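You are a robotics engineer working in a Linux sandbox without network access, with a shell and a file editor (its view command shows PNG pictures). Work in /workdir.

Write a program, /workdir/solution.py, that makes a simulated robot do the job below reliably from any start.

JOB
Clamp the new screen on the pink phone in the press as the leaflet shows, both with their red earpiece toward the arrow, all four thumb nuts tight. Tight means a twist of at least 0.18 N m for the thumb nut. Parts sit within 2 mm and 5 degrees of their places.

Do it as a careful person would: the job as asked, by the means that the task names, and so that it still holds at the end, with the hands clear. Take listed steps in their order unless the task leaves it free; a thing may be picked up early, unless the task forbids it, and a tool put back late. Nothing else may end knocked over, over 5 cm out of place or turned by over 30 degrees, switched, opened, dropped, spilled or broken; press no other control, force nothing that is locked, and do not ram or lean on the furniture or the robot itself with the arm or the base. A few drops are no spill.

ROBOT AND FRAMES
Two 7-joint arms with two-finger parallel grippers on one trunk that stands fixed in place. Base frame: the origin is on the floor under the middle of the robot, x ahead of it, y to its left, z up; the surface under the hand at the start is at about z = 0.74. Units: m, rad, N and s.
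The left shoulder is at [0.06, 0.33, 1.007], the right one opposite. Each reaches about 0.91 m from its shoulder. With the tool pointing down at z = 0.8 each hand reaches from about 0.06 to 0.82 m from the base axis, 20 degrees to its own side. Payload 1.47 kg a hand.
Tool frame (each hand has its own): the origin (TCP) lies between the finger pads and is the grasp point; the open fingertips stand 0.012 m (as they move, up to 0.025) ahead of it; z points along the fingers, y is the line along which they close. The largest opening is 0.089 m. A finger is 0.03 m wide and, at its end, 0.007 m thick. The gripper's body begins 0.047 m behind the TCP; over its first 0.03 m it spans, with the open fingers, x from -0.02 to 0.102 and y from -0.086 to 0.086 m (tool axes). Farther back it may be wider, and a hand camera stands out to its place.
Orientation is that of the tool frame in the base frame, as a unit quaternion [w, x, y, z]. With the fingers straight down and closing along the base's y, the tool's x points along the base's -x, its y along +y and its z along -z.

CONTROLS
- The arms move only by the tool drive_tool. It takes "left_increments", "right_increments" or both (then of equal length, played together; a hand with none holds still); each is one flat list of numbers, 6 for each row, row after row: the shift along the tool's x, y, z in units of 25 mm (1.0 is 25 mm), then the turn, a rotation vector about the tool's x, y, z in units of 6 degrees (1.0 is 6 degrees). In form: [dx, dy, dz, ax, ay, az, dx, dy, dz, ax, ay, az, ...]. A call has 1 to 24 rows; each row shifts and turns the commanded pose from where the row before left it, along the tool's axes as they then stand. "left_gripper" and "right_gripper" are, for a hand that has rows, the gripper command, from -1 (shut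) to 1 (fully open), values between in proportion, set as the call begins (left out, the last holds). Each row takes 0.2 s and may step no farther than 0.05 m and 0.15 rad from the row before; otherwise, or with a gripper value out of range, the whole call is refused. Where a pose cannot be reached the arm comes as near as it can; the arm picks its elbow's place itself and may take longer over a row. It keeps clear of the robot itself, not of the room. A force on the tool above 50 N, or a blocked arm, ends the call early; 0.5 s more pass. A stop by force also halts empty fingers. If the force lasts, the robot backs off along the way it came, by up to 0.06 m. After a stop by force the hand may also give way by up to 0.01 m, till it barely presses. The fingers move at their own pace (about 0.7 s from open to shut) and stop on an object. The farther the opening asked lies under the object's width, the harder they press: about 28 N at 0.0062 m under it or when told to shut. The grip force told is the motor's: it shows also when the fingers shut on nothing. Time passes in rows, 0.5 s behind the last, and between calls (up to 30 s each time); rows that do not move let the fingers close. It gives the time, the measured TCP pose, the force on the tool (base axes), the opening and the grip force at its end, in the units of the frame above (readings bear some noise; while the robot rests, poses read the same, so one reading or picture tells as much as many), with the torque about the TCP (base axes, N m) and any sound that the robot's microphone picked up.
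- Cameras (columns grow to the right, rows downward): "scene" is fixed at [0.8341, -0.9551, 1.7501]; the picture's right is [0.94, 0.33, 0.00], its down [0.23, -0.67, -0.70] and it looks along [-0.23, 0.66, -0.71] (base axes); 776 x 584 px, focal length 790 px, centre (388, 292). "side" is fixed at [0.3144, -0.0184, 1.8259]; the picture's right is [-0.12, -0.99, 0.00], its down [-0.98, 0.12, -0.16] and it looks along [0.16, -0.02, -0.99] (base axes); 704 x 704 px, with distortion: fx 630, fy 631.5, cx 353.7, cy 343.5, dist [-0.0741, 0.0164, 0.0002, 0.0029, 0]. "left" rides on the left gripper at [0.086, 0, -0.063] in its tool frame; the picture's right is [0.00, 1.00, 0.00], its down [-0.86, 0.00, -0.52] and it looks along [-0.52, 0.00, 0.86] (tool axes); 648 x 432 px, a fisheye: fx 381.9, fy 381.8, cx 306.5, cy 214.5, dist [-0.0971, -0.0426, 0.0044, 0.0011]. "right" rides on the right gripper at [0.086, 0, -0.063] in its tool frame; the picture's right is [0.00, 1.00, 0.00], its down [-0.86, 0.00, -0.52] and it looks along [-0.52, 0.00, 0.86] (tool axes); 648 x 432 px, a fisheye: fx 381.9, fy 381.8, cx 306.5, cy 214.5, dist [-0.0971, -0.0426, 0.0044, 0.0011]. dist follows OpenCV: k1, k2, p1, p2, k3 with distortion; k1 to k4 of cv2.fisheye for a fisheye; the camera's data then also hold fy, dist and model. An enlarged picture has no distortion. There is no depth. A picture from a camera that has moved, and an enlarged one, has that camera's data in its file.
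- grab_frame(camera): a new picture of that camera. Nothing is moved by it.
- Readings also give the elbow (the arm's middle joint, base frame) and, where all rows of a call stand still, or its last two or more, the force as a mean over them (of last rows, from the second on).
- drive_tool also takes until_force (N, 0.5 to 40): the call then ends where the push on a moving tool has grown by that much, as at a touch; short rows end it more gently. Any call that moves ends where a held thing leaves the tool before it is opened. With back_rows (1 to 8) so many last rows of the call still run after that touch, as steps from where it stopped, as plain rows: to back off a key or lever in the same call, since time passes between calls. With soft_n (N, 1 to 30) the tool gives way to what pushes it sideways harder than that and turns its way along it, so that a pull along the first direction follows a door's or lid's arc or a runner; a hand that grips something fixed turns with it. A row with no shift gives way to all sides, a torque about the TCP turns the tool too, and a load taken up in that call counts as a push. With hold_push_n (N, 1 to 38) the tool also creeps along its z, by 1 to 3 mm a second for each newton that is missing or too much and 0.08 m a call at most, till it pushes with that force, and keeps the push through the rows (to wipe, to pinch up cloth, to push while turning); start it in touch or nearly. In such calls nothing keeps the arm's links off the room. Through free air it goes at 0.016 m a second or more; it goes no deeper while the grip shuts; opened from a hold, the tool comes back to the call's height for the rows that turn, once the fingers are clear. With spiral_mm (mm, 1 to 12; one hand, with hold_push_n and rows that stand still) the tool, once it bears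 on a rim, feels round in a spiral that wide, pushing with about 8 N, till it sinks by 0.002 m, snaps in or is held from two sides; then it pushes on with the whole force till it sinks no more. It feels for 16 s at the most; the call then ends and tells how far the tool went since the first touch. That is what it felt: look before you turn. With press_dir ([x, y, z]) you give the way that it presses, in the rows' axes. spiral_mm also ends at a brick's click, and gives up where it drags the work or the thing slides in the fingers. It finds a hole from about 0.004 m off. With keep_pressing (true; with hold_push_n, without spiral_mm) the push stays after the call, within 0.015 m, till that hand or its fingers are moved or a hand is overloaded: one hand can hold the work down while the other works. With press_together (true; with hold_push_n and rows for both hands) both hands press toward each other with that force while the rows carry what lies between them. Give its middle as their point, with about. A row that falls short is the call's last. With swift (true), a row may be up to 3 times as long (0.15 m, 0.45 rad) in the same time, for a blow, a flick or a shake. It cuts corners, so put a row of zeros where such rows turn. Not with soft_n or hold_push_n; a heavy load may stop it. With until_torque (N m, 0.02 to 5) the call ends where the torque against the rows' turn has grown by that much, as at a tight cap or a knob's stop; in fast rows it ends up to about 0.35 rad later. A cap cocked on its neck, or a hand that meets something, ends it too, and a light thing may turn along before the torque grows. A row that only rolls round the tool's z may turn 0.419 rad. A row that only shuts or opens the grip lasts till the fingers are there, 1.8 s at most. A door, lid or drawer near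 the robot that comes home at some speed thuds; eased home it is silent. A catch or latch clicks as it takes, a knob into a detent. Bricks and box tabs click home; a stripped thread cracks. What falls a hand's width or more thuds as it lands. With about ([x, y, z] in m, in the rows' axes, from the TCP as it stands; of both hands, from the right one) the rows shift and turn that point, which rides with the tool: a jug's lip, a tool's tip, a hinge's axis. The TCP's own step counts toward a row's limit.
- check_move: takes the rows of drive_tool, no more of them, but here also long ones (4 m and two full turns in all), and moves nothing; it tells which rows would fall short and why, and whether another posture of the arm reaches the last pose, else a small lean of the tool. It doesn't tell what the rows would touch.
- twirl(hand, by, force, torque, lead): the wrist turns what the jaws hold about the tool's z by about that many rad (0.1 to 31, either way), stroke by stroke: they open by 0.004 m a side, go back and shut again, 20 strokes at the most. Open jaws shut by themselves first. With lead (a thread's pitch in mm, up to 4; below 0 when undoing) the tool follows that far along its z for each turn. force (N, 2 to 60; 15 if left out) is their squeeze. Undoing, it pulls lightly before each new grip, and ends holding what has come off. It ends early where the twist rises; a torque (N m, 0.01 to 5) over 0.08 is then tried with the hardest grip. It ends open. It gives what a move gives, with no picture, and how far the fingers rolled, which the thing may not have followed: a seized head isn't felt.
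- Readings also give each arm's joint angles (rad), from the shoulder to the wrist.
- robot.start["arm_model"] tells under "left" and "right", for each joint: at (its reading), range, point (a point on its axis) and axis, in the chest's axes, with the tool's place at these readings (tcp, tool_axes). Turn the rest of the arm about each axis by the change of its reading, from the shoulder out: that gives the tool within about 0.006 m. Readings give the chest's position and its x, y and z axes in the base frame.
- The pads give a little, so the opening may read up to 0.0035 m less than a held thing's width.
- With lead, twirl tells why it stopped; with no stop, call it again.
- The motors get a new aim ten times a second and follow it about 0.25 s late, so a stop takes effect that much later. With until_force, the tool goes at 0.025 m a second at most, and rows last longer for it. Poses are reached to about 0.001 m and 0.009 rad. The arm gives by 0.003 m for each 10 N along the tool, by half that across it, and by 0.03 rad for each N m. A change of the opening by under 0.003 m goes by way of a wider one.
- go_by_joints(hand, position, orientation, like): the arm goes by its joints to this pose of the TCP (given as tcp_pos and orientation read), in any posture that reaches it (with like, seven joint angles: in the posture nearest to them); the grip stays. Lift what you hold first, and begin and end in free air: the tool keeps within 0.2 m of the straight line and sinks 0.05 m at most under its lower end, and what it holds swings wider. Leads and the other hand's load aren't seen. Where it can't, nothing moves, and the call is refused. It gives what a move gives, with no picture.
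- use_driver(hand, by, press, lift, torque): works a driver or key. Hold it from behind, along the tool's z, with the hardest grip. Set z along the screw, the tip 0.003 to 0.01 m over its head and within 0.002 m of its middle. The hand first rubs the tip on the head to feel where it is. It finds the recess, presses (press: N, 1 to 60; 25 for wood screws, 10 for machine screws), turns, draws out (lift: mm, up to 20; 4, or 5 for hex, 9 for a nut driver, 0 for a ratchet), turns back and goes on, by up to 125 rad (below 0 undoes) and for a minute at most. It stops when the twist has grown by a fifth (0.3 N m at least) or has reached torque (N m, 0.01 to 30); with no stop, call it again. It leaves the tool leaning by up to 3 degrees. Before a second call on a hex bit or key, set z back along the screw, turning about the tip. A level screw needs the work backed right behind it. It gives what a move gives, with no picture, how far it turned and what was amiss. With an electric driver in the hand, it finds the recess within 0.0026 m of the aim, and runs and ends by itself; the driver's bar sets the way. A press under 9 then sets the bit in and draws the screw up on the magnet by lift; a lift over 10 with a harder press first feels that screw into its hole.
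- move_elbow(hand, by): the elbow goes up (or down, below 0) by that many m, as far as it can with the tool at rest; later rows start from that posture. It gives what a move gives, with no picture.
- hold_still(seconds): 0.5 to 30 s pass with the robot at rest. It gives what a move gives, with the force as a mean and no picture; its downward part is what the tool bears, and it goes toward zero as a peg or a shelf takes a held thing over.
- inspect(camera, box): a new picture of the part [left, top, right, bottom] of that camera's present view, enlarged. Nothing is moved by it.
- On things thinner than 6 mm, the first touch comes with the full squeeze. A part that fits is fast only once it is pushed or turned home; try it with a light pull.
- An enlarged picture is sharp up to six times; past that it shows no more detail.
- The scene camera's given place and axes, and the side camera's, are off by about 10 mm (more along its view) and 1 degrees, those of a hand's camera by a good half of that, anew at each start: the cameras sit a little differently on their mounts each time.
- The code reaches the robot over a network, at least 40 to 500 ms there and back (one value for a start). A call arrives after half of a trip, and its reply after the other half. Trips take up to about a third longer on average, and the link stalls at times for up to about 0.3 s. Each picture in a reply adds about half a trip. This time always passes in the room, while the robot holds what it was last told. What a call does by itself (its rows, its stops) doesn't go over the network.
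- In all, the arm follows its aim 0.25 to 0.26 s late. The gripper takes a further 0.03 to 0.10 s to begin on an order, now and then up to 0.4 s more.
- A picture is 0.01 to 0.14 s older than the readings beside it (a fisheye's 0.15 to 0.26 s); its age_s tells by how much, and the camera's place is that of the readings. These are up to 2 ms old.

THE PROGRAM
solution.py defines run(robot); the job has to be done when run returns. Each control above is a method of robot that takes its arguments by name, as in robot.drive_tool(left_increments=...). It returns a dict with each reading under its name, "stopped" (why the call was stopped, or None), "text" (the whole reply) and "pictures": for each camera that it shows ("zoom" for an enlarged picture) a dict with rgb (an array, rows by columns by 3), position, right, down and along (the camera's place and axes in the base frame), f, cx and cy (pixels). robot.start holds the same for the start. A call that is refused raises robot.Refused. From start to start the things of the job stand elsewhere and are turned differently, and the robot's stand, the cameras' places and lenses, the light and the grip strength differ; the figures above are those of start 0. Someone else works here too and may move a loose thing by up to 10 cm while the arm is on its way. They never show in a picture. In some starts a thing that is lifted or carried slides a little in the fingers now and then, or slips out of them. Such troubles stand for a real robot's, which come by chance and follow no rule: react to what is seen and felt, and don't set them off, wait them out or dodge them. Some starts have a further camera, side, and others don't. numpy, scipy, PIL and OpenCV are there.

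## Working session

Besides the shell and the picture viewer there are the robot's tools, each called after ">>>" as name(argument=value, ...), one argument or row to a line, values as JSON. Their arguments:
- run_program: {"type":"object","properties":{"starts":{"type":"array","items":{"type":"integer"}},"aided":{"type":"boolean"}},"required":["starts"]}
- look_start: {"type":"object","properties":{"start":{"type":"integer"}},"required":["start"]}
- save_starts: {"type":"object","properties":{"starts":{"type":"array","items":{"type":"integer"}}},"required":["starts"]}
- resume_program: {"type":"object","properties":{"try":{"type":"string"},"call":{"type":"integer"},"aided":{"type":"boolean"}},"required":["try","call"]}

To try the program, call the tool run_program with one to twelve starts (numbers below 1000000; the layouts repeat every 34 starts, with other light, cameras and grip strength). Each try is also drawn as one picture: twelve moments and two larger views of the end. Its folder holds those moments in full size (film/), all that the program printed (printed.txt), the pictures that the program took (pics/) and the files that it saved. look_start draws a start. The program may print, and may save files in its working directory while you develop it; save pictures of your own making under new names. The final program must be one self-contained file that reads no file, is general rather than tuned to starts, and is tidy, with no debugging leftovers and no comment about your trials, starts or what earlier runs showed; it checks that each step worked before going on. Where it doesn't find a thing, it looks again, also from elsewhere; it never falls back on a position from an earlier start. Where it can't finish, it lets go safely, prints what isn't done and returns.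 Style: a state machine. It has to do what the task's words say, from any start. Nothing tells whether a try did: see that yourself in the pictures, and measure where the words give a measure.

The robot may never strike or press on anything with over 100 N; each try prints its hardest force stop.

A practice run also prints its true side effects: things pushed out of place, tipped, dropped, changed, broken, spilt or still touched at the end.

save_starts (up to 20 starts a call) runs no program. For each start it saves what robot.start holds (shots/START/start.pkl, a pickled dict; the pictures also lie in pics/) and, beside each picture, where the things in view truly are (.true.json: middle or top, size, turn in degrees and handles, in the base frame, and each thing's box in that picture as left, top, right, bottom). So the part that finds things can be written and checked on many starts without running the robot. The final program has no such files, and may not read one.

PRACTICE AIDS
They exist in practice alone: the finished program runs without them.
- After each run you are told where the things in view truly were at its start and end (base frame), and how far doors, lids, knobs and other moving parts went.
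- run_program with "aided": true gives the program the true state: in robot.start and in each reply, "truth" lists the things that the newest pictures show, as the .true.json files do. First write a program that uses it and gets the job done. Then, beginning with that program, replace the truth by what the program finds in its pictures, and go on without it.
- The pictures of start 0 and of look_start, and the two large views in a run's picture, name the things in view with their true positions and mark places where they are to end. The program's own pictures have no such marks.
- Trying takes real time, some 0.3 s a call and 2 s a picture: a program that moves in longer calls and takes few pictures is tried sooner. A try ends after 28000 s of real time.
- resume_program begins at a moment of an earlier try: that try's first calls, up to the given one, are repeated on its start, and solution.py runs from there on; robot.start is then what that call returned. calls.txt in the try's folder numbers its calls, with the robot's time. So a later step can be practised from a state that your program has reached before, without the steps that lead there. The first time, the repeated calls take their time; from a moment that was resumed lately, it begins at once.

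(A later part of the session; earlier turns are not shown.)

```bash
cd /workdir && cat src/e_job.py
```

```text
# ---------------------------------------------------------------- the job

class State(Enum):
    SURVEY = auto()
    CALIBRATE = auto()
    NEXT_PART = auto()
    FIND = auto()
    APPROACH = auto()
    GRASP = auto()
    CARRY = auto()
    SET_ASIDE = auto()
    SEAT = auto()
    REGRIP_NUT = auto()
    START_NUT = auto()
    RUN_DOWN = auto()
    CHECK = auto()
    TIGHTEN = auto()
    PROVE = auto()
    RECOVER = auto()
    GIVE_UP = auto()
    PARK = auto()
    END = auto()


SETBACKS_A_PART = 14
SNUG_TWIST, TIGHT_TWIST, PROOF_TWIST = 0.06, 0.27, 0.25     # N m
CONFIRMED = 0.4         # the share of a thing's edges that a view must show


class Job:
    """The state machine: each state is a method that returns the next state."""

    def __init__(self, robot):
        self.robot = robot
        self.arms = [Arm(robot, hand) for hand in ('left', 'right')]
        self.bench = Bench()
        self.views = []         # the wide views so far
        self.vacated = []       # places seen to be empty, with the number of views by then
        self.failed = []        # arm and tool pose of each grasp that failed
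        self.setbacks = 0
        self.calibrated = False
        self.kind = None        # the part in work
        self.pose = None        # where it is believed to be
        self.tool = None        # the pose planned for the tool
        self.seat_pose = None   # where it is to go
        self.tight = set()      # the studs whose nuts have proved tight

    def run(self):
        state = State.SURVEY
        while state is not State.END:
            try:
                state = getattr(self, state.name.lower())()
            except (Trouble, self.robot.Refused) as trouble:
                print(f'{state.name}: {trouble}')
                self.setbacks += 1
                state = {State.GIVE_UP: State.PARK, State.PARK: State.END}.get(state, State.RECOVER)
            if self.setbacks > SETBACKS_A_PART:
                self.setbacks = 0
                state = State.GIVE_UP
        missing = [kind.name for kind in STACK[len(self.bench.fitted):]]
        if len(self.tight) < len(STUDS):
            missing.append(f'{len(STUDS) - len(self.tight)} tight thumb nuts')
        print('not done: ' + ', '.join(missing) if missing else 'the screen is clamped')

    # ------------------------------------------------------------ moving

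    def move(self, arm, goal):
        arm.follow(route(arm, goal, Obstacles(self.bench)))
        if arm.read('elbow')[2] < arm.shoulder[2] - 0.03:
            arm.reading = self.robot.move_elbow(hand=arm.hand, by=0.15)
        arm.settle(goal, 4 * MM)

    def go_home(self, arm):
        try:
            if not close(arm.tool, arm.home, 0.03):
                self.move(arm, arm.home)
        finally:
            if arm.is_twisted and arm.tool[2, 3] > self.bench.z + 0.17:
                arm.untwist()

    def travel(self, arm, goal):
        """Bring an arm to a pose, after the other one has made room."""
        for other in self.arms:
            if other is not arm or (arm.is_twisted and not arm.load):
                self.go_home(other)
        self.arm = arm
        self.move(arm, goal)

    def lower(self, pose, force, beyond=2 * MM):
        """Lower what is held toward a pose until it touches."""
        self.arm.follow([raised(self.arm.tool, -self.gap(pose) - beyond)], step=2 * MM,
                        until_force=force)

    def gap(self, pose):
        """How far what is held is above a pose."""
        return (self.arm.tool @ self.arm.hold)[2, 3] - pose[2, 3]

    def let_go(self, back=0.06):
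        """Open the fingers a little and draw back along them."""
        arm = self.arm
        arm.open_to(self.kind.width + 2 * FINGER_ROOM)
        arm.follow([arm.drawn_in(backed(arm.tool, length)) for length in (0.015, back)], step=0.02)

    def straddle(self, nut):
        """Bring open fingers round a nut that is on its stud."""
        arm, tool = plan_nut_grip(sorted(self.arms, key=lambda arm: arm is not self.arm), nut)
        self.travel(arm, arm.drawn_in(backed(tool, 0.03)))
        arm.open_to(NUT.width + 3 * FINGER_ROOM)
        arm.settle(backed(tool, 0.015), 1.5 * MM)
        if arm.settle(tool, 0.5 * MM, step=5 * MM, until_force=5):
            raise Trouble('the fingers met something beside a nut')

    def twirl(self, angle, twist):
        """Turn a nut by an angle, or until it resists with a twist."""
        arm = self.arm
        for _ in range(8):
            arm.reading = self.robot.twirl(hand=arm.hand, by=float(np.clip(angle, 0.5, 31)),
                                           force=15, torque=twist, lead=PITCH / MM)
            angle -= abs(arm.reading['fingers rolled'])
            if angle < 1 or arm.reading['stopped']:
                break

    # ------------------------------------------------------------ the press

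    def nuts(self):
        return [pose for kind, pose in self.bench.fitted if kind is NUT]

    def on_studs(self, height):
        return [self.bench.press @ frame((*place, height)) for place in STUDS]

    def stack_height(self):
        return PRESS.height + sum(kind.height for kind, _ in self.bench.fitted if kind is not NUT)

    def seats(self):
        """The poses in which the part in work may go into the press."""
        if self.kind is NUT:
            free = [tip for tip in self.on_studs(STUD_TOP)
                    if all(distance(tip, nut) > 0.03 for nut in self.nuts())]
            return [tip @ yawed(yaw * DEG) for tip in free for yaw in range(0, 360, 30)]
        return [self.bench.press @ frame((0, 0, self.stack_height()), (0, 0, k * np.pi))
                for k in range(self.kind.symmetry)]

    def stud_under(self, pose):
        """The tip of the free stud that a nut in this pose is on, if any."""
        for tip in self.seats() if self.kind is NUT and tilt_of(pose) < 7 * DEG else []:
            x, y, z = (inv(tip) @ pose)[:3, 3]
            if np.hypot(x, y) < 2.5 * MM and -10 * MM < z < 4 * MM:
                return tip
        return None

    # ------------------------------------------------------------ looking

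    def remember(self, view):
        bench, allowed = self.bench, True
        if self.calibrated:
            allowed = bench.in_sight(view)
            for kind, pose in bench.fitted:
                allowed &= ~bench.covered_by(kind, pose, view)
        bench.take_in(view, allowed)
        self.views.append(view)
        return view

    def spot(self, view):
        """Where a view shows the part in work, on the bench or astray on the press.

        Of several, the one near the place where it was last known counts.
        """
        kind, bench = self.kind, self.bench
        on_bench = bench.in_sight(view)
        for nut in self.nuts():
            on_bench &= ~bench.covered_by(NUT, nut, view)
        levels = [(BOARD_HEIGHT / 2 if kind in (NUT, PLATE) else 10 * MM, on_bench)]
        if self.pose is not None:
            levels.append((max(self.stack_height() + 3 * MM, PIN_TOP),
                           inside(apply(bench.press, PRESS.hull), kind.radius)))
        age = next(k for k, other in enumerate(self.views) if other is view)
        taken = self.nuts() + [place for place, count in self.vacated if age < count]
        found = []
        for level, allowed in levels:
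            for score, rough in search(kind, view, bench.z + level, allowed):
                pose, share = fit(kind, rough, view, 10 * MM, 5 * MM, 5 * DEG)
                away = 0 if self.pose is None else norm((pose - self.pose)[:2, 3])
                if (share > 0.3 and score + share > 1.2
                        and all(distance(place, pose) > 0.02 for place in taken)):
                    found.append((score + share - 10 * max(0.0, away - 0.02), pose))
        return max(found, key=lambda item: item[0])[1] if found else None

    def measure(self, guess, view, others=()):
        """Fit the part in work closely; if it does not lie as guessed, try the other guesses."""
        kind = self.kind
        best = fit_closely(kind, guess, view)
        if kind is NUT:
            middle = apply(guess, np.array([0, 0, NUT.height / 2]))
            others = [*others, *(frame(middle, (0, 0, yaw * DEG)) @ frame(turn=(0, tilt * DEG, 0))
                                 @ frame((0, 0, -NUT.height / 2))
                                 for tilt, yaw in product((25, 55, 90), range(0, 360, 45)))]
        if others and best[1] < (0.75 if kind is NUT else 0.55):
            other, _ = max((fit(kind, other, view, 7 * MM, tip=20 * DEG) for other in others),
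                           key=share_of)
            best = max(best, fit_closely(kind, other, view), key=share_of)
        pose, share = best
        if kind in (PHONE, SCREEN) and not shows_earpiece(kind, pose, view):
            turned = fit_closely(kind, pose @ yawed(np.pi), view)
            pose, share = turned if shows_earpiece(kind, turned[0], view) else best
        if share < CONFIRMED:
            raise Trouble(f'the {kind.name} is not where it was expected')
        return pose

    def measure_lying(self, guess):
        """See how the part lies; a nut that seems all but level is level."""
        tilted = [guess @ frame(turn=np.multiply(turn, DEG)) for turn in
                  product((-15, 0, 15), (-15, 0, 15), (0,))]
        pose = self.measure(guess, self.arm.look_closely(self.kind, guess, 12 * MM), tilted)
        return frame(pose[:3, 3]) if self.kind is NUT and pose[2, 2] > np.cos(4 * DEG) else pose

    def measure_hold(self):
        """See how the part sits in the fingers, where it may have slid or swung."""
        arm = self.arm
        view = arm.look_closely(self.kind, arm.tool @ arm.hold, 14 * MM)
        tips = frame((0, 0, fingertip(self.kind.width) - 3 * MM))
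        slid = [view.tool @ tips @ frame((shift * MM, 0, 0), (0, swing * DEG, 0)) @ inv(tips)
                @ arm.hold for shift, swing in product((-12, 0, 12), (-24, -10, 0, 10, 24))]
        self.pose = self.measure(view.tool @ arm.hold, view, slid)
        arm.hold = inv(view.tool) @ self.pose

    # ------------------------------------------------------------ states

    def survey(self):
        """Find the press and the leaflet roughly."""
        everywhere = np.ones(GRID.shape[:2], bool)
        found = [(score, *fit(PRESS, rough, view, 10 * MM, 4 * MM, 2 * DEG))
                 for view in [self.remember(arm.look()) for arm in self.arms]
                 for score, rough in search(PRESS, view, BENCH_Z, everywhere)[:3]]
        score, pose, share = max(found, key=lambda f: 2 * f[0] + f[2], default=(0, None, 0))
        self.bench.find_leaflet()
        if score < 0.85 or share < 0.5 or self.bench.leaflet is None:
            raise Trouble('the press or the leaflet is not in sight')
        yaw = np.arctan2(pose[1, 0], pose[0, 0])
        self.bench.press = frame((*pose[:2, 3], BENCH_Z), (0, 0, yaw))
        return State.CALIBRATE

    def calibrate(self):
        """Look at the press from several sides with each hand, and adjust cameras and press."""
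        bench, enlarged = self.bench, []
        for arm in self.arms:
            self.go_home(arm)
        for arm in self.arms[::-1]:
            for tool in viewpoints(arm, bench.press[:3, 3], Obstacles(bench), 5):
                self.travel(arm, tool)
                enlarged.append(arm.look_closely(PRESS, bench.press, 20 * MM))
                self.views.append(arm.look())
        for _ in range(2):
            bench.press, error = calibrate(enlarged, bench.press)
        if error > 0.3 * MM:
            raise Trouble('the views of the press do not agree')
        bench.z, bench.detail[:] = bench.press[2, 3], 0
        for view in self.views:
            bench.take_in(view, ageing=1.0)
        bench.find_leaflet()
        self.calibrated = True
        return State.NEXT_PART

    def next_part(self):
        parts = STACK + [NUT] * len(STUDS)
        self.setbacks, self.failed, self.pose = 0, [], None
        if len(self.bench.fitted) == len(parts):
            return State.TIGHTEN
        self.kind = parts[len(self.bench.fitted)]
        return State.FIND

    def new_views(self):
        """Look over the bench patch by patch, beginning where the part was last known."""
        last = self.bench.press if self.pose is None else self.pose
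        patches = [np.array([x, y, self.bench.z])
                   for x, y in product((0.4, 0.6, 0.8), np.linspace(-0.35, 0.45, 5))]
        for place in sorted(patches + [last[:3, 3]], key=lambda p: norm(p - last[:3, 3])):
            arm = min(self.arms, key=lambda arm: norm(place - arm.shoulder))
            for tool in viewpoints(arm, place, Obstacles(self.bench), 1):
                self.travel(arm, tool)
                yield self.remember(arm.look())

    def find(self):
        """Seek the part in the views so far, newest first, then in new ones."""
        for view in chain(self.views[::-1], self.new_views()):
            pose = self.spot(view)
            if pose is not None:
                self.pose = pose
                return State.APPROACH
        raise Trouble(f'the {self.kind.name} is nowhere in sight')

    def approach(self):
        """Hover over the part and measure it there, until the planned grasp lies right ahead."""
        kind, bench, view = self.kind, self.bench, None
        for _ in range(5):
            if self.stud_under(self.pose) is not None:
                return State.REGRIP_NUT
            # What lies round the part counts only once it has been seen from nearby.
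            without = (bench.covered_by(kind, self.pose, view) if view
                       else inside(apply(self.pose, kind.hull), 0.07))
            arm, self.tool = plan_grasp(self.arms, kind, self.pose, self.seats(),
                                        Obstacles(bench, without), self.failed, 2 if view else 0)
            hover = arm.drawn_in(backed(self.tool, HOVER))
            if view and arm is self.arm and close(arm.tool, hover, 0.03):
                return State.GRASP
            self.travel(arm, hover)
            view = self.remember(arm.look())
            pose = self.spot(view)
            if pose is None or distance(pose, self.pose) > 0.03:
                self.vacated.append((self.pose, len(self.views) - 1))
                if pose is None:
                    raise Trouble(f'the {kind.name} is no longer there')
                self.pose, view = pose, None
            else:
                self.pose = self.measure_lying(pose)
        raise Trouble(f'no steady view of the {kind.name}')

    def grasp(self):
        """Make sure that the part is still there, take it and lift it."""
        arm, kind = self.arm, self.kind
        self.failed.append((arm, self.tool))
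        arm.open_to(kind.width + 2 * FINGER_ROOM)
        arm.settle(backed(self.tool, 0.025), 0.8 * MM, until_force=5)
        seen = self.measure_lying(self.pose)
        if norm((seen - self.pose)[:2, 3]) > 3.5 * MM:
            raise Trouble(f'the {kind.name} has been moved')
        if arm.settle(self.tool, 0.5 * MM, step=3 * MM, until_force=4):
            # Leave room for the fingertips, which swing forward as they close.
            swing = fingertip(kind.width) - fingertip(arm.opening)
            arm.follow([backed(arm.tool, swing + 0.5 * MM)])
            tips = apply(inv(self.pose) @ arm.tool, np.array([0, 0, fingertip(kind.width)]))
            if tips[2] > kind.levels[1] + MM and distance(arm.tool, self.tool) > 3 * MM:
                raise Trouble(f'the fingers met something beside the {kind.name}')
        arm.open_to(0)
        if abs(arm.opening - kind.width) > 4 * MM:
            raise Trouble(f'the fingers did not close on the {kind.name}')
        arm.load, arm.hold = kind, inv(arm.tool) @ self.pose
        self.vacated.append((self.pose, len(self.views)))
        lifted = raised(arm.tool, 0.008)
        clear = backed(lifted, 0.017 + 0.05 * np.sin(tilt_of(lifted)))
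        if arm.follow([arm.drawn_in(lifted), arm.drawn_in(clear)], step=5 * MM, until_force=15):
            arm.open_to(kind.width + 2 * FINGER_ROOM)
            raise Trouble(f'the {kind.name} is held fast')
        self.failed.pop()
        return State.CARRY

    def carry(self):
        """Decide by the hold whether the part can go straight to the press."""
        arm = self.arm
        try:
            self.measure_hold()
        except Trouble:
            return State.SET_ASIDE
        self.seat_pose = plan_seating(arm, self.kind, arm.hold, self.seats(), Obstacles(self.bench))
        return State.SET_ASIDE if self.seat_pose is None else State.SEAT

    def set_aside(self):
        """Put the part down flat where either hand can take it from straight above."""
        arm = self.arm
        self.setbacks += 1
        pose = plan_setting_aside(arm, self.arms, self.bench, Obstacles(self.bench))
        self.travel(arm, raised(pose, 0.03) @ inv(arm.hold))
        self.lower(pose, 4, 8 * MM)
        self.let_go()
        self.pose = pose
        return State.APPROACH

    def seat(self):
        """Line the part up just over the pins or studs, and lower it home."""
        arm, kind, seat = self.arm, self.kind, self.seat_pose
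        entry = self.bench.z + (STUD_TOP if kind in (PLATE, NUT) else PIN_TOP) - seat[2, 3]
        self.travel(arm, raised(seat, entry + 0.012) @ inv(arm.hold))
        self.measure_hold()
        for _ in range(3):
            if plan_seating(arm, kind, arm.hold, [seat], Obstacles(self.bench)) is None:
                self.setbacks += 1
                return State.CARRY
            arm.settle(raised(seat, entry + 3 * MM) @ inv(arm.hold), 0.3 * MM, until_force=4)
            self.measure_hold()
            miss = inv(seat) @ self.pose
            if norm(miss[:2, 3]) < 0.8 * MM and askew(kind, miss) * kind.radius < 1 * MM:
                break
        self.lower(seat, 4 if kind is NUT else 5)
        allowed = 2.5 * MM if kind is NUT else min(3 * MM, entry - 2.3 * MM)
        for way in ({'soft_n': 1.5}, {'spiral_mm': 3}) if kind is not NUT else ():
            if self.gap(seat) > allowed:
                down = (-arm.tool[2, :3]).tolist()
                arm.follow([arm.tool] * 8, hold_push_n=6, press_dir=down, **way)
                self.measure_hold()
        if abs(self.gap(seat)) > allowed + MM:
            raise Trouble(f'the {kind.name} does not go into its place')
        if kind is NUT:
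            return State.START_NUT
        self.let_go()
        return State.CHECK

    def regrip_nut(self):
        """Take hold of a nut that is on its stud but not yet down."""
        self.seat_pose = self.stud_under(self.pose)
        self.setbacks += 1
        self.pose = raised(self.seat_pose, min(0.0, (self.pose - self.seat_pose)[2, 3]))
        self.straddle(self.pose)
        self.arm.open_to(0)
        self.arm.load, self.arm.hold = NUT, inv(self.arm.tool) @ self.pose
        return State.START_NUT

    def start_nut(self):
        """Press and turn the nut onto its thread, and try it with a light pull."""
        arm = self.arm
        arm.follow([arm.tool], hold_push_n=5)
        arm.follow([arm.tool @ yawed(0.7)], hold_push_n=4)
        self.pose = arm.tool @ arm.hold
        if not arm.follow([backed(arm.tool, 9 * MM)], step=1.5 * MM, until_force=3):
            raise Trouble('the nut has not caught its thread')
        arm.load = None
        return State.RUN_DOWN

    def run_down(self):
        """Turn the nut down, but not onto the plate: one nut alone would tip it."""
        way = min(self.pose[2, 3], self.seat_pose[2, 3]) - self.bench.z - self.stack_height()
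        self.twirl((way - 0.7 * MM) / PITCH * 2 * np.pi, SNUG_TWIST)
        self.let_go()
        return State.CHECK

    def check(self):
        """Look whether the part sits in its place."""
        kind, seat = self.kind, self.seat_pose
        place = raised(seat, self.bench.z + self.stack_height() - seat[2, 3])
        view = self.arm.look_closely(kind, place, 12 * MM)
        self.pose = self.measure(place, view, [raised(place, z * MM) for z in (6, 12, 18)])
        miss = inv(place) @ self.pose
        if norm(miss[:2, 3]) > 1.7 * MM or miss[2, 3] > 3 * MM or askew(kind, miss) > 4.5 * DEG:
            if self.stud_under(self.pose) is not None:
                return State.REGRIP_NUT
            raise Trouble(f'the {kind.name} does not sit right')
        if kind in (PHONE, SCREEN) and not shows_earpiece(kind, self.pose, view):
            raise Trouble(f'the {kind.name} shows no earpiece toward the arrow')
        self.bench.fitted.append((kind, place))
        print(f'the {kind.name} is in place')
        return State.NEXT_PART

    def tighten(self):
        """Go round the nuts crosswise, first snug, then tight."""
        for twist, nut in product((SNUG_TWIST, TIGHT_TWIST), self.on_studs(self.stack_height())):
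            self.straddle(nut)
            self.twirl(25, twist)
            self.let_go(0.025)
        return State.PROVE

    def prove(self):
        """Turn each nut on in small steps until the wrist, at rest, reads enough twist."""
        for stud, nut in enumerate(self.on_studs(self.stack_height())):
            if stud in self.tight:
                continue
            self.straddle(nut)
            arm = self.arm
            arm.open_to(0)
            for _ in range(20):
                arm.follow([arm.tool @ yawed(0.06)] * 3)
                twist = -arm.tool[:3, 2] @ arm.read('ft_torque')
                if twist >= PROOF_TWIST:
                    break
            else:
                raise Trouble('a nut is not yet tight')
            print(f'a thumb nut holds {twist:.2f} N m')
            self.tight.add(stud)
            self.let_go(0.025)
        return State.PARK

    def recover(self):
        """Get the hand clear, and take the work up again from what is now known."""
        arm = self.arm
        if not self.calibrated:
            for arm in self.arms:
                arm.follow([arm.drawn_in(frame((-0.03, -arm.side * 0.02, 0.03)) @ arm.tool)])
            return State.SURVEY
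        if arm.load:
            lift = np.clip(self.bench.z + STUD_TOP + 0.012 - (arm.tool @ arm.hold)[2, 3], 0, 0.04)
            if not arm.follow([arm.drawn_in(raised(arm.tool, lift))], step=5 * MM, until_force=15):
                return State.CARRY
        if arm.tool[2, 3] < self.bench.z + 0.13:
            self.let_go(0.08)
        if len(self.nuts()) == len(STUDS):
            return State.TIGHTEN
        self.remember(arm.look())
        return State.FIND

    def give_up(self):
        """Put down what is held."""
        if self.arm.load:
            self.set_aside()
        return State.PARK

    def park(self):
        for arm in self.arms if self.bench.press is not None else ():
            self.go_home(arm)
        return State.END


def askew(kind, miss):
    """The angle by which a part is off its place; a round one may be turned about its axis."""
    return norm(turn_of(miss)) if kind.symmetry else np.arccos(min(1.0, miss[2, 2]))


def run(robot):
    Job(robot).run()
```

```bash
cd /workdir && cat dev/hooks.py build.sh dev/rig.py dev/off.py dev/log.py dev/t_nut2.py dev/mk_nuts.py; ls dev runs
```

```text
# ================================================================ development hooks
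import pickle as _pk, time as _time, os as _os
np.set_printoptions(suppress=True, precision=2, linewidth=220)
import builtins as _bi
_LOG = []
def print(*a, **k):
    t = ' '.join(str(x) for x in a)
    with open('trace.txt', 'a') as f: f.write(t + '\n')
    if not t.startswith((' ', '[')) and 'in place' not in t: _bi.print(t[:150])
_T0 = _time.time(); _JOB = [None]; _N = [0]; _STATE = ['']
def _yaw(T): return np.degrees(np.arctan2(T[1, 0], T[0, 0]))
def _show(T): return f'{T[:3,3]*1000} y{_yaw(T):.1f} t{np.degrees(tilt_of(T)):.1f}'
def _wrap_state(name):
    f = getattr(Job, name)
    def g(self):
        _JOB[0] = self; _STATE[0] = name
        print(f'[c{_CALLS[0]} {_time.time()-_T0:.0f}s/{max(a.reading["clock"] for a in self.arms):.0f}s] {name.upper()}', self.kind.name if self.kind else '', self.arm.hand, flush=True)
        r = f(self)
        if name == 'calibrate':
            print('   press', _show(self.bench.press), 'leaflet', _show(self.bench.leaflet), [((a.camera.mount[:3,3]-a.camera.stated[:3,3])*1000, turn_of(a.camera.mount@inv(a.camera.stated))*1000) for a in self.arms])
        if name in ('approach',): print('   grasp', self.arm.hand, _show(self.tool), 'in part', _show(inv(self.pose)@self.tool), f'stretch {self.arm.stretch(self.tool):.3f}')
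        if name in ('find',): print('   found', _show(self.pose))
        if name in ('grasp','seat','run_down'): print('   tool', _show(self.arm.tool), 'w', self.arm.opening, 'j', self.arm.read('joint angles'))
        if name == 'check': print('   miss', _show(inv(self.seat_pose)@self.pose))
        return r
    setattr(Job, name, g)
for _s in State:
    if _s is not State.END: _wrap_state(_s.name.lower())
_view_of = Arm.view_of
def _logged_view(self, picture):
    v = _view_of(self, picture); v.number = _N[0]; _N[0] += 1; j = _JOB[0]
    pic = {k: picture[k] for k in picture if k != 'rgb'}
    with open('views.pkl', 'ab') as f:
        _pk.dump(dict(n=v.number, state=_STATE[0], kind=j.kind.name if j and j.kind else None, hand=self.hand, pic=pic, png=cv2.imencode('.png', picture['rgb'])[1], place=self.read('tcp_pos'), opening=self.opening, camera=dict(self.camera.__dict__), press=j.bench.press if j else None, leaflet=j.bench.leaflet if j else None, pose=j.pose if j else None, hold=self.hold if self.load else None, truth=_TRUTH[0]), f)
    return v
Arm.view_of = _logged_view
_TRUTH = [None]
_measure = Job.measure
def _logged_measure(self, guess, view, *a, **k):
    pose = _measure(self, guess, view, *a, **k); t = ''
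    if _TRUTH[0]:
        mid = apply(pose, np.array([0, 0, self.kind.top / 2]))
        c = [x for x in _TRUTH[0] if self.kind.name in x['name']]
        if c:
            x = min(c, key=lambda x: norm(mid - x['centre'])); t = f"err {(mid-x['centre'])*1000} truth y{x['yaw']} t{x['tilt']}"
    print(f'   measure #{view.number}', _show(pose), f'share {fit(self.kind,pose,view,1*MM)[1]:.2f}', t, ('hold ' + _show(inv(view.tool)@pose)) if self.arm.load else '')
    return pose
Job.measure = _logged_measure
_settle = Arm.settle
def _logged_settle(self, goal, within=0.4*MM, **o):
    n = _CALLS[0]; r = _settle(self, goal, within, **o); m = inv(self.tool) @ goal
    if within < 2*MM or _CALLS[0]-n > 2: print(f'   settle {_CALLS[0]-n} calls', m[:3,3]*1000, turn_of(m)*1000, 'TOUCH' if r else '')
    return r
Arm.settle = _logged_settle
_lower = Job.lower
def _logged_lower(self, *a, **k):
    _lower(self, *a, **k); print(f'   lower gap {self.gap(a[0])*1000:.1f}', _show(self.arm.tool@self.arm.hold), 'F', self.arm.read('wrist_force'))
Job.lower = _logged_lower
_CALLS = [0]
class _Spy:
    def __init__(s, robot): s._r = robot; s.start = robot.start; s.Refused = robot.Refused
    def __getattr__(s, name):
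        f = getattr(s._r, name)
        def g(**k):
            _CALLS[0] += 1; r = f(**k)
            if name in ('inspect', 'grab_frame'): _TRUTH[0] = r.get('truth')
            extra = [l for l in r['text'].split('\n') if l and not l.startswith(('left_', 'right_', 'chest', 'clock', 'left joint', 'right joint', 'truth'))] if name in ('drive_tool','twirl','move_elbow','hold_still') else []
            if name in ('twirl','move_elbow','go_by_joints') or 'hold_push_n' in k or (extra and name != 'hold_still') or r.get('stopped'):
                h = k.get('hand') or ('left' if 'left_increments' in k else 'right')
                print(f'      call {_CALLS[0]} {name}', {a: b for a, b in k.items() if 'increments' not in a and a not in ('press_dir','position','orientation','like','lead','force','hand')}, [('TOUCH' if 'as much as was asked' in e else e[:160]) for e in extra], r.get(h + '_tcp_pos'), 'F', r.get(h + '_wrist_force'), 'T', r.get(h + '_ft_torque'), 'w', r.get(h + '_opening'))
            return r
        return g
def run(robot):
    Job(_Spy(robot)).run()
    print(f'real {_time.time()-_T0:.0f}s calls {_CALLS[0]}', flush=True)
#!/bin/sh
# build.sh [extra dev files...]: sol.py is the clean program; solution.py also gets the extras
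cd /workdir && cat src/[a-z]_*.py > dev/sol.py
if [ "$1" != "none" ]; then cat dev/sol.py "$@" > solution.py; fi
from log import *
MM=1e-3;DEG=np.pi/180
class Robot:
    def __init__(s,start): s.start=pickle.load(open(f'/workdir/shots/{start}/start.pkl','rb')); s.Refused=KeyError
def job_at(run,upto,fitted=5):
    start=int(run.split('start')[1]); J=S.Job(Robot(start)); L=load(run)[:upto+1]; e=L[-1]; B=J.bench
    B.press,B.leaflet=e['press'],e['leaflet']; B.z=B.press[2,3]
    for a in J.arms:
        for x in L:
            if x['hand']==a.hand: a.camera.__dict__.update(x['camera'])
    cams={a.hand:a.camera for a in J.arms}
    for x in L:
        if x['pic'].get('model')=='fisheye':
            v=view(x,cams[x['hand']]); J.views.append(v); B.take_in(v,ageing=1.0 if x['state'] in('survey','calibrate') else 0.6)
    for k in S.STACK[:fitted]:
        J.kind=k; B.fitted.append((k,J.seats()[0]))
    return J,L
def show_map(B,path='/workdir/v/a.png',without=None):
    a=PAL[B.labels]; h=np.clip((B.heights(without)-B.z)/0.06*255,0,255).astype(np.uint8)
    f=lambda im: np.ascontiguousarray(im.transpose(1,0,2)[::-1,::-1])
    mont.mont([f(a),f(cv2.applyColorMap(h,cv2.COLORMAP_JET))],path,2,800)
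import sys,pickle,json,glob,time
sys.path.insert(0,'/workdir'); sys.path.insert(0,'/workdir/src')
import numpy as np,cv2,mont
np.set_printoptions(suppress=True,precision=2,linewidth=220)
def tool_of(r,h):
    from scipy.spatial.transform import Rotation
    q=r[h+'_orientation']; T=np.eye(4); T[:3,:3]=Rotation.from_quat([q[1],q[2],q[3],q[0]]).as_matrix(); T[:3,3]=r[h+'_tcp_pos']; return T
def start_views(S,s):
    st=pickle.load(open(f'/workdir/shots/{s}/start.pkl','rb')); V={}
    for h in ('left','right'):
        T=tool_of(st,h); c=S.Camera(st['pictures'][h],T); V[h]=S.View(st['pictures'][h],c,T[:3,3],st[h+'_opening'])
    return V
def truth(s):
    th={}
    for f in glob.glob(f'/workdir/shots/{s}/pics/*.true.json'):
        for t in json.load(open(f))['things']: th[(t['name'],tuple(t['centre']))]=t
    return list(th.values())
def draw(S,im,kind,pose,view,col=(0,0,255),k=1):
    eye=view.pose[:3,3]
    for local,t,n,c in kind.edges(S.apply(np.linalg.inv(pose),eye)):
        P=S.apply(pose,local)
        for q in view.project(P): cv2.circle(im,(int((q[0]+.5)*k*16-8),int((q[1]+.5)*k*16-8)),14,col,-1,cv2.LINE_AA,4)
PAL=np.array([[120,160,110],[220,220,220],[0,140,0],[255,60,0],[0,200,255],[200,180,255],[140,0,255],[0,0,255],[30,30,30],[128,0,128]],np.uint8)
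def yaw(T): return np.degrees(np.arctan2(T[1,0],T[0,0]))
from off import *
import sol as S
def load(run):
    out=[]
    with open(f'/workdir/runs/{run}/views.pkl','rb') as f:
        while True:
            try: out.append(pickle.load(f))
            except EOFError: break
    return out
def view(e,camera=None):
    pic=dict(e['pic']); pic['rgb']=cv2.imdecode(e['png'],1)
    if camera is None:
        camera=S.Camera.__new__(S.Camera); camera.__dict__.update(e['camera'])
    return S.View(pic,camera,e['place'],e['opening'])
def bgr(e): return cv2.imdecode(e['png'],1)[...,::-1].copy()
KINDS={k.name:k for k in S.STACK+[S.NUT]}
if __name__=='__main__':
    L=load(sys.argv[1]); idx=[int(a) for a in sys.argv[4:]] or range(len(L)); ims=[]
    for i in idx:
        im=bgr(L[i]); cv2.putText(im,f"{i} {L[i]['state']} {L[i]['hand']}",(5,22),0,0.8,(0,0,255),2); ims.append(im)
    mont.mont(ims,'/workdir/v/a.png',int(sys.argv[2]),int(sys.argv[3]))
from log import *
from itertools import product
MM=1e-3;DEG=np.pi/180
D=pickle.load(open('nuts.pkl','rb')); rng=np.random.default_rng(0)
def starts(middle):
    for tilt,yaw in [(0,0),(180,0),*product((30,60,90,120,150),range(0,360,45))]:
        yield S.frame(middle,(0,0,yaw*DEG))@S.frame(turn=(0,tilt*DEG,0))@S.frame((0,0,-S.NUT.height/2))
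sel=[o for o in D if o['t']['tilt']>60]+[o for o in D if 20<o['t']['tilt']<=60][::4]+[o for o in D if o['t']['tilt']<=20][::22]
sel=sel[int(sys.argv[1])::2]
for o in sel:
    e,t=o['e'],o['t']; v=view(e); t0=time.time()
    mid=np.array(t['centre'])+rng.normal(0,2*MM,3)
    R=sorted((S.fit(S.NUT,g,v,7*MM,tip=20*DEG) for g in starts(mid)),key=lambda r:-r[1])
    t1=time.time()
    p,sh=S.fit_closely(S.NUT,R[0][0],v)
    tl=lambda p: np.degrees(np.arccos(np.clip(p[2,2],-1,1)))
    rival=max([r for r in R if r[0][:3,2]@p[:3,2]<np.cos(20*DEG)],key=lambda r:r[1])
    print(o['run'][4:],e['n'],e['state'][:5],'true',t['tilt'],f'got {tl(p):.0f} first {R[0][1]:.2f} sh {sh:.2f} err',(S.apply(p,np.array([0,0,.0075]))-t['centre'])*1000,f'rival {tl(rival[0]):.0f} {rival[1]:.2f} {t1-t0:.1f}s','BAD' if abs(tl(p)-t['tilt'])>8 else '')
# gather the logged enlarged views of nuts with the truth
from log import *
out=[]
for run in sorted(glob.glob('/workdir/runs/013_*')):
    run=run.split('/')[-1]
    for e in load(run):
        if e['kind']=='thumb nut' and e['pic'].get('model')!='fisheye' and e['truth']:
            v=view(e); ray=v.pose[:3,2]; eye=v.pose[:3,3]
            nuts=[t for t in e['truth'] if 'nut' in t['name']]
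            if not nuts: continue
            t=min(nuts,key=lambda t: np.linalg.norm(v.project(np.array(t['centre']))-np.array(v.rgb.shape[1::-1])/2))
            out.append(dict(run=run,e=e,t=t))
pickle.dump(out,open('nuts.pkl','wb')); print(len(out), sum(o['t']['tilt']>20 for o in out))
dev:
ba.py
ba_grab.pkl
ba_zoom.pkl
cal0.pkl
exp_base.py
exp_dims.py
geo.py
hooks.py
log.py
mk_nuts.py
nuts.pkl
off.py
rig.py
sol.py
t1.py
t2.py
t3.py
t_close.py
t_dims.py
t_fit.py
t_leaf.py
t_nut.py
t_nut2.py
t_plan.py
t_plan2.py
t_plate.py
t_search.py
t_show.py
t_why.py

runs:
001_start0
003_start0
004_start0
005_start0
006_start0
007_start0
008_start0
009_start0
010_start0
010_start2
010_start6
011_start0
011_start1
011_start4
012_start1
013_start1
013_start11
013_start12
013_start16
013_start3
013_start4
013_start5
013_start6
013_start8
```

```bash
cd /workdir/runs && for s in 4 11 16; do echo "=== $s"; wc -l 013_start$s/trace.txt; cat 013_start$s/printed.txt | cut -c1-200 | head -30; done; grep -n "^\[c" 013_start16/trace.txt | sed -n 50,90p
```

```text
=== 4
341 013_start4/trace.txt
GRASP: the pressure plate has left the fingers
SEAT: the thumb nut has left the fingers
SEAT: the thumb nut has left the fingers
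APPROACH: the thumb nut lies where no grasp fits
APPROACH: the thumb nut lies where no grasp fits
APPROACH: the thumb nut lies where no grasp fits
APPROACH: the thumb nut lies where no grasp fits
APPROACH: the thumb nut lies where no grasp fits
APPROACH: the thumb nut lies where no grasp fits
APPROACH: the thumb nut lies where no grasp fits
APPROACH: the thumb nut lies where no grasp fits
APPROACH: the thumb nut lies where no grasp fits
APPROACH: the thumb nut lies where no grasp fits
APPROACH: the thumb nut lies where no grasp fits
APPROACH: the thumb nut lies where no grasp fits
APPROACH: the thumb nut lies where no grasp fits
APPROACH: the thumb nut lies where no grasp fits
APPROACH: the thumb nut lies where no grasp fits
not done: 4 tight thumb nuts
real 969s calls 404
=== 11
818 013_start11/trace.txt
SEAT: the pink phone has left the fingers
SEAT: the thumb nut has left the fingers
GRASP: the thumb nut has been moved
PROVE: a nut is not yet tight
PROVE: a nut is not yet tight
PROVE: a nut is not yet tight
PROVE: a nut is not yet tight
PROVE: a nut is not yet tight
PROVE: a nut is not yet tight
PROVE: a nut is not yet tight
PROVE: a nut is not yet tight
PROVE: a nut is not yet tight
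PROVE: a nut is not yet tight
PROVE: a nut is not yet tight
PROVE: a nut is not yet tight
PROVE: a nut is not yet tight
PROVE: a nut is not yet tight
PROVE: a nut is not yet tight
PARK: the left arm stopped: stopped in row 15 (left hand): the held thing left the tool; the commanded pose is now the measured one
not done: 4 tight thumb nuts
real 6293s calls 2023
=== 16
364 013_start16/trace.txt
SEAT: the new screen has left the fingers
GRASP: the thumb nut is not where it was expected
SEAT: the thumb nut has left the fingers
APPROACH: the thumb nut is no longer there
APPROACH: the thumb nut lies where no grasp fits
APPROACH: the thumb nut is no longer there
APPROACH: the thumb nut is no longer there
APPROACH: the thumb nut is no longer there
APPROACH: the thumb nut lies where no grasp fits
APPROACH: the thumb nut is no longer there
APPROACH: the thumb nut lies where no grasp fits
APPROACH: the thumb nut lies where no grasp fits
APPROACH: the thumb nut lies where no grasp fits
APPROACH: the thumb nut lies where no grasp fits
APPROACH: the thumb nut is no longer there
APPROACH: the thumb nut lies where no grasp fits
APPROACH: the thumb nut lies where no grasp fits
APPROACH: the thumb nut lies where no grasp fits
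not done: 4 tight thumb nuts
real 1198s calls 602
149:[c264 443s/462s] APPROACH thumb nut right
152:[c269 450s/468s] GRASP thumb nut right
157:[c279 460s/486s] CARRY thumb nut right
159:[c281 463s/487s] SEAT thumb nut right
166:[c302 489s/513s] CARRY thumb nut right
168:[c304 492s/516s] SET_ASIDE thumb nut right
171:[c308 500s/529s] APPROACH thumb nut right
174:[c314 511s/543s] GRASP thumb nut left
179:[c322 520s/558s] CARRY thumb nut left
181:[c324 523s/559s] SEAT thumb nut left
188:[c332 536s/572s] START_NUT thumb nut left
192:[c335 539s/576s] RUN_DOWN thumb nut left
196:[c339 627s/709s] CHECK thumb nut left
200:[c341 629s/710s] NEXT_PART thumb nut left
201:[c341 629s/710s] FIND thumb nut left
203:[c341 630s/710s] APPROACH thumb nut left
206:[c348 642s/727s] GRASP thumb nut right
211:[c359 653s/745s] CARRY thumb nut right
213:[c361 656s/746s] SEAT thumb nut right
216:[c362 659s/750s] RECOVER thumb nut right
217:[c366 661s/754s] FIND thumb nut right
219:[c366 662s/754s] APPROACH thumb nut right
222:[c371 668s/761s] GRASP thumb nut right
227:[c379 678s/776s] CARRY thumb nut right
229:[c381 680s/778s] SEAT thumb nut right
234:[c392 695s/793s] CARRY thumb nut right
236:[c394 699s/796s] SET_ASIDE thumb nut right
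239:[c398 705s/806s] APPROACH thumb nut right
242:[c403 715s/813s] GRASP thumb nut right
247:[c411 723s/828s] CARRY thumb nut right
249:[c413 727s/829s] SEAT thumb nut right
256:[c426 742s/847s] START_NUT thumb nut right
260:[c429 746s/851s] RUN_DOWN thumb nut right
264:[c433 828s/980s] CHECK thumb nut right
268:[c435 831s/981s] NEXT_PART thumb nut right
269:[c435 831s/981s] FIND thumb nut right
271:[c435 831s/981s] APPROACH thumb nut right
274:[c443 851s/1005s] RECOVER thumb nut right
275:[c447 854s/1010s] FIND thumb nut right
277:[c447 854s/1010s] APPROACH thumb nut right
281:[c457 894s/1033s] RECOVER thumb nut right
```

```bash
cd /workdir/runs && sed -n '/^\[c3[0-9][0-9] /,/^\[c4[3-9][0-9] /p' 013_start16/trace.txt | cut -c1-220 | head -120
```

```text
[c302 489s/513s] CARRY thumb nut right
   measure #74 [636.63  43.56 793.11] y30.9 t1.7 share 0.81 err [ 0.44 -0.56  0.61] truth y56.0 t2 hold [ 2.32  0.28 28.57] y3.0 t0.1
[c304 492s/516s] SET_ASIDE thumb nut right
      call 306 drive_tool {'until_force': 4} ['TOUCH'] [0.5603, 0.0385, 0.7715] F [-0.3, -0.9, 0.4] T [-0.02, -0.01, -0.04] w 0.024
   lower gap 2.9 [560.55  40.83 742.93] y89.8 t0.0 F [-0.3, -0.9, 0.4]
[c308 500s/529s] APPROACH thumb nut right
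   measure #76 [560.07  39.69 740.16] y8.0 t0.4 share 0.93 err [ 0.1  -0.34  0.66] truth y115.0 t0 
   grasp left [560.07  39.69 768.74] y-30.0 t0.0 in part [ 0.    0.   28.58] y-30.0 t0.0 stretch 0.502
[c314 511s/543s] GRASP thumb nut left
   settle 2 calls [ 0.47  0.08 -0.24] [-1.93  0.52 -2.24] 
   measure #77 [560.21  39.67 740.3 ] y-1.4 t0.5 share 0.92 err [ 0.25 -0.39  0.8 ] truth y115.0 t0 
   settle 1 calls [ 0.06 -0.03  0.46] [-1.41  2.45 -2.24] 
   tool [559.7  41.3 795.6] y-30.1 t0.4 w 0.0257 j [0.527, 0.564, -0.005, 1.784, 0.009, 0.789, -0.009]
[c322 520s/558s] CARRY thumb nut left
   measure #78 [559.33  40.9  764.29] y-2.0 t0.5 share 0.89 err [-0.61 -0.1  -0.21] truth y115.0 t0 hold [-0.23  0.36 31.01] y-28.1 t0.7
[c324 523s/559s] SEAT thumb nut left
   measure #79 [725.07 145.6  802.82] y1.1 t0.8 share 0.88 err [ 0.17 -0.38  0.32] truth y117.0 t0 hold [ 0.42  0.45 30.38] y-29.3 t1.2
   settle 2 calls [-0.04  0.33 -0.21] [ 3.13 -4.66 -1.39] 
   measure #80 [724.72 146.72 793.06] y-0.7 t0.4 share 0.88 err [ 0.67 -0.27  0.55] truth y116.0 t1 hold [ 0.82  0.33 30.07] y-28.7 t0.9
      call 332 drive_tool {'until_force': 4} ['TOUCH'] [0.7236, 0.1473, 0.8204] F [-2.1, -1.6, -0.6] T [0.02, 0.03, -0.01] w 0.0251
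   lower gap 0.3 [724.79 146.44 790.35] y-0.8 t0.3 F [-2.1, -1.6, -0.6]
   tool [723.6 147.3 820.4] y-29.5 t1.3 w 0.0251 j [0.286, 0.918, -0.031, 1.1, 0.03, 1.103, -0.26]
[c332 536s/572s] START_NUT thumb nut left
      call 333 drive_tool {'hold_push_n': 5} [] [0.7235, 0.1473, 0.8204] F [-2.5, -1.7, 1.9] T [0.0, 0.09, 0.03] w 0.0251
      call 334 drive_tool {'hold_push_n': 4} [] [0.7239, 0.1465, 0.8201] F [-2.8, -2.4, 4.0] T [-0.17, 0.18, 0.02] w 0.0242
      call 335 drive_tool {'until_force': 3} ['TOUCH'] [0.7239, 0.1466, 0.8201] F [0.7, -2.3, -1.6] T [-0.01, 0.01, 0.0] w 0.0242
[c335 539s/576s] RUN_DOWN thumb nut left
      call 336 twirl {'by': 31.0, 'torque': 0.06} ['fingers rolled: 17.802', 'strokes: 7'] [0.7234, 0.1475, 0.8176] F [0.5, 0.0, -0.7] T [-0.03, 0.01, 0.02] w 0.0372
      call 337 twirl {'by': 15.498882128052102, 'torque': 0.06} ['fingers rolled: 15.499', 'strokes: 6'] [0.7238, 0.1478, 0.8153] F [0.8, 0.0, -0.5] T [0.01, -0.02, 0.02] w 0.0372
   tool [721.6 149.2 875.1] y-178.5 t2.3 w 0.0344 j [-0.035, 0.911, 0.539, 1.058, -0.417, 1.244, -2.67]
[c339 627s/709s] CHECK thumb nut left
   measure #81 [723.97 147.46 784.43] y-7.5 t0.4 share 0.94 err [-0.08  0.45 -0.07] truth y-21.0 t0 
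the thumb nut is in place
   miss [-0.21  0.77 -5.6 ] y-7.3 t0.4
[c341 629s/710s] NEXT_PART thumb nut left
[c341 629s/710s] FIND thumb nut left
   found [ 738.44 -356.57  739.15] y0.3 t1.9
[c341 630s/710s] APPROACH thumb nut left
   measure #83 [ 738.35 -356.29  740.43] y2.8 t0.3 share 0.94 err [ 0.37 -0.26  0.93] truth y-11.0 t0 
   grasp right [ 738.35 -356.29  769.02] y-0.0 t0.0 in part [ 0.    0.   28.58] y-0.0 t0.0 stretch 0.603
[c348 642s/727s] GRASP thumb nut right
   settle 3 calls [-0.05  0.19 -0.32] [-2.  2. -4.] 
   measure #84 [ 738.9  -356.23  740.35] y2.3 t0.3 share 0.91 err [ 0.94 -0.24  0.85] truth y-11.0 t0 
   settle 3 calls [0.35 0.09 0.18] [8. 4. 2.] 
   tool [ 738.5 -357.3  794.2] y0.1 t0.5 w 0.025 j [0.3, 1.023, -0.593, 1.122, 0.543, 1.147, -0.283]
[c359 653s/745s] CARRY thumb nut right
   measure #85 [ 738.33 -357.61  764.41] y2.0 t0.8 share 0.89 err [-0.6  -0.54 -0.09] truth y-11.0 t1 hold [-0.09  0.27 29.29] y-1.9 t0.4
[c361 656s/746s] SEAT thumb nut right
      call 362 drive_tool {} ['stopped in row 8 (right hand): the held thing left the tool; the commanded pose is now the measured one'] [0.7115, -0.2426, 0.8331] F [-0.1, 1.8, -0.3] T [-0.19, 0.02, 0.01] w 0.0001
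SEAT: the thumb nut has left the fingers
[c362 659s/750s] RECOVER thumb nut right
[c366 661s/754s] FIND thumb nut right
   found [ 651.41 -384.05  739.66] y1.7 t1.2
[c366 662s/754s] APPROACH thumb nut right
   measure #88 [ 651.81 -384.64  740.71] y1.9 t0.3 share 0.93 err [-0.15 -0.63  1.21] truth y-41.0 t0 
   grasp right [ 651.81 -384.64  769.29] y-10.0 t0.0 in part [ 0.    0.   28.58] y-10.0 t0.0 stretch 0.518
[c371 668s/761s] GRASP thumb nut right
   settle 2 calls [ 0.43  0.67 -0.89] [-0.35 -3.99  0.28] 
   measure #89 [ 651.86 -384.71  740.44] y1.5 t0.5 share 0.89 err [-0.07 -0.7   0.94] truth y-41.0 t0 
   settle 1 calls [ 0.27 -0.21  0.01] [4.33 3.64 0.28] 
   tool [ 651.1 -384.8  794.4] y-10.0 t0.3 w 0.0253 j [0.459, 0.754, -0.679, 1.662, 0.559, 0.935, -0.255]
[c379 678s/776s] CARRY thumb nut right
   measure #90 [ 651.44 -385.16  765.14] y2.1 t0.8 share 0.81 err [-0.5  -0.08  0.64] truth y-41.0 t1 hold [ 0.42  0.27 29.16] y-12.1 t0.4
[c381 680s/778s] SEAT thumb nut right
   measure #91 [635.72  43.39 805.83] y60.4 t0.9 share 0.86 err [ 0.73 -0.5   0.33] truth y17.0 t1 hold [ 0.51  0.45 28.97] y-13.0 t1.5
   settle 6 calls [-0.26 -0.37 -0.09] [-1.   -2.27  4.49] 
   measure #92 [637.21  43.97 793.06] y66.0 t2.2 share 0.84 err [0.45 0.14 0.56] truth y26.0 t2 hold [ 2.07  0.36 28.79] y-19.0 t3.4
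   tool [635.5  41.9 821.8] y47.0 t1.6 w 0.0241 j [0.799, 0.948, -0.407, 1.101, 0.387, 1.145, -0.429]
[c392 695s/793s] CARRY thumb nut right
   measure #93 [637.2   43.96 793.07] y65.6 t2.3 share 0.85 err [0.45 0.13 0.57] truth y26.0 t2 hold [ 2.05  0.36 28.77] y-18.6 t3.5
[c394 699s/796s] SET_ASIDE thumb nut right
      call 396 drive_tool {'until_force': 4} ['TOUCH'] [0.5484, 0.1075, 0.769] F [0.2, -0.2, 0.6] T [-0.03, -0.01, 0.0] w 0.0241
   lower gap 0.4 [549.7  111.09 740.4 ] y89.7 t0.1 F [0.2, -0.2, 0.6]
[c398 705s/806s] APPROACH thumb nut right
   measure #95 [548.92 110.87 740.7 ] y3.7 t0.3 share 0.93 err [-0.05 -0.13  1.2 ] truth y50.0 t0 
   grasp right [548.92 110.87 769.28] y40.0 t0.0 in part [ 0.    0.   28.58] y40.0 t0.0 stretch 0.582
[c403 715s/813s] GRASP thumb nut right
   settle 1 calls [ 0.48 -0.08  0.82] [ 1.88  0.68 -2.13] 
   measure #96 [549.13 111.11 740.53] y4.0 t0.6 share 0.92 err [0.19 0.16 1.03] truth y50.0 t0 
   settle 2 calls [-0.14  0.18 -0.78] [-2.74  7.52 -2.13] 
   tool [548.9 110.5 794.2] y39.9 t0.5 w 0.0253 j [0.988, 0.887, -0.384, 1.288, 0.347, 1.04, -0.143]
[c411 723s/828s] CARRY thumb nut right
   measure #97 [548.53 109.87 765.47] y3.4 t1.0 share 0.90 err [-0.47 -1.01 -0.04] truth y50.0 t1 hold [-0.55  0.37 28.44] y36.6 t0.8
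[c413 727s/829s] SEAT thumb nut right
   measure #98 [636.28  45.18 803.34] y3.7 t0.7 share 0.90 err [ 0.23  0.11 -0.16] truth y47.0 t1 hold [ 0.09  0.34 27.96] y32.9 t0.8
   settle 7 calls [-0.16 -0.03  0.9 ] [-3.34 -1.94 -1.39] 
   measure #99 [636.03  43.61 793.92] y-1.4 t0.4 share 0.88 err [1.03 0.56 0.42] truth y43.0 t0 hold [ 0.44  0.34 27.67] y34.2 t0.8
      call 426 drive_tool {'until_force': 4} ['TOUCH'] [0.6363, 0.0427, 0.8179] F [-0.7, -0.6, 0.7] T [0.03, 0.02, -0.04] w 0.0253
   lower gap 0.2 [636.52  43.02 790.22] y-1.6 t0.4 F [-0.7, -0.6, 0.7]
   tool [636.3  42.7 817.9] y32.6 t1.0 w 0.0253 j [0.777, 0.974, -0.379, 1.052, 0.358, 1.176, -0.159]
[c426 742s/847s] START_NUT thumb nut right
      call 427 drive_tool {'hold_push_n': 5} [] [0.6363, 0.0427, 0.8179] F [-0.7, -1.3, 3.1] T [-0.01, 0.07, -0.02] w 0.0253
      call 428 drive_tool {'hold_push_n': 4} [] [0.636, 0.0428, 0.8175] F [-0.7, -1.5, 3.0] T [-0.05, 0.06, 0.03] w 0.0239
      call 429 drive_tool {'until_force': 3} ['TOUCH'] [0.636, 0.0428, 0.8175] F [0.3, -0.3, 0.1] T [0.01, -0.01, -0.03] w 0.0239
[c429 746s/851s] RUN_DOWN thumb nut right
      call 430 twirl {'by': 31.0, 'torque': 0.06} ['fingers rolled: 17.977', 'strokes: 7'] [0.6357, 0.0428, 0.8158] F [1.5, 0.0, 0.1] T [0.01, 0.0, 0.01] w 0.0371
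      call 431 twirl {'by': 13.995736036776329, 'torque': 0.06} ['fingers rolled: 13.998', 'strokes: 6'] [0.6363, 0.0426, 0.8141] F [-0.3, 0.3, -0.4] T [0.04, 0.02, 0.01] w 0.0371
   tool [636.7  42.4 875. ] y-40.1 t1.0 w 0.0347 j [0.609, 0.89, -0.079, 0.988, 0.082, 1.267, 1.236]
[c433 828s/980s] CHECK thumb nut right
```

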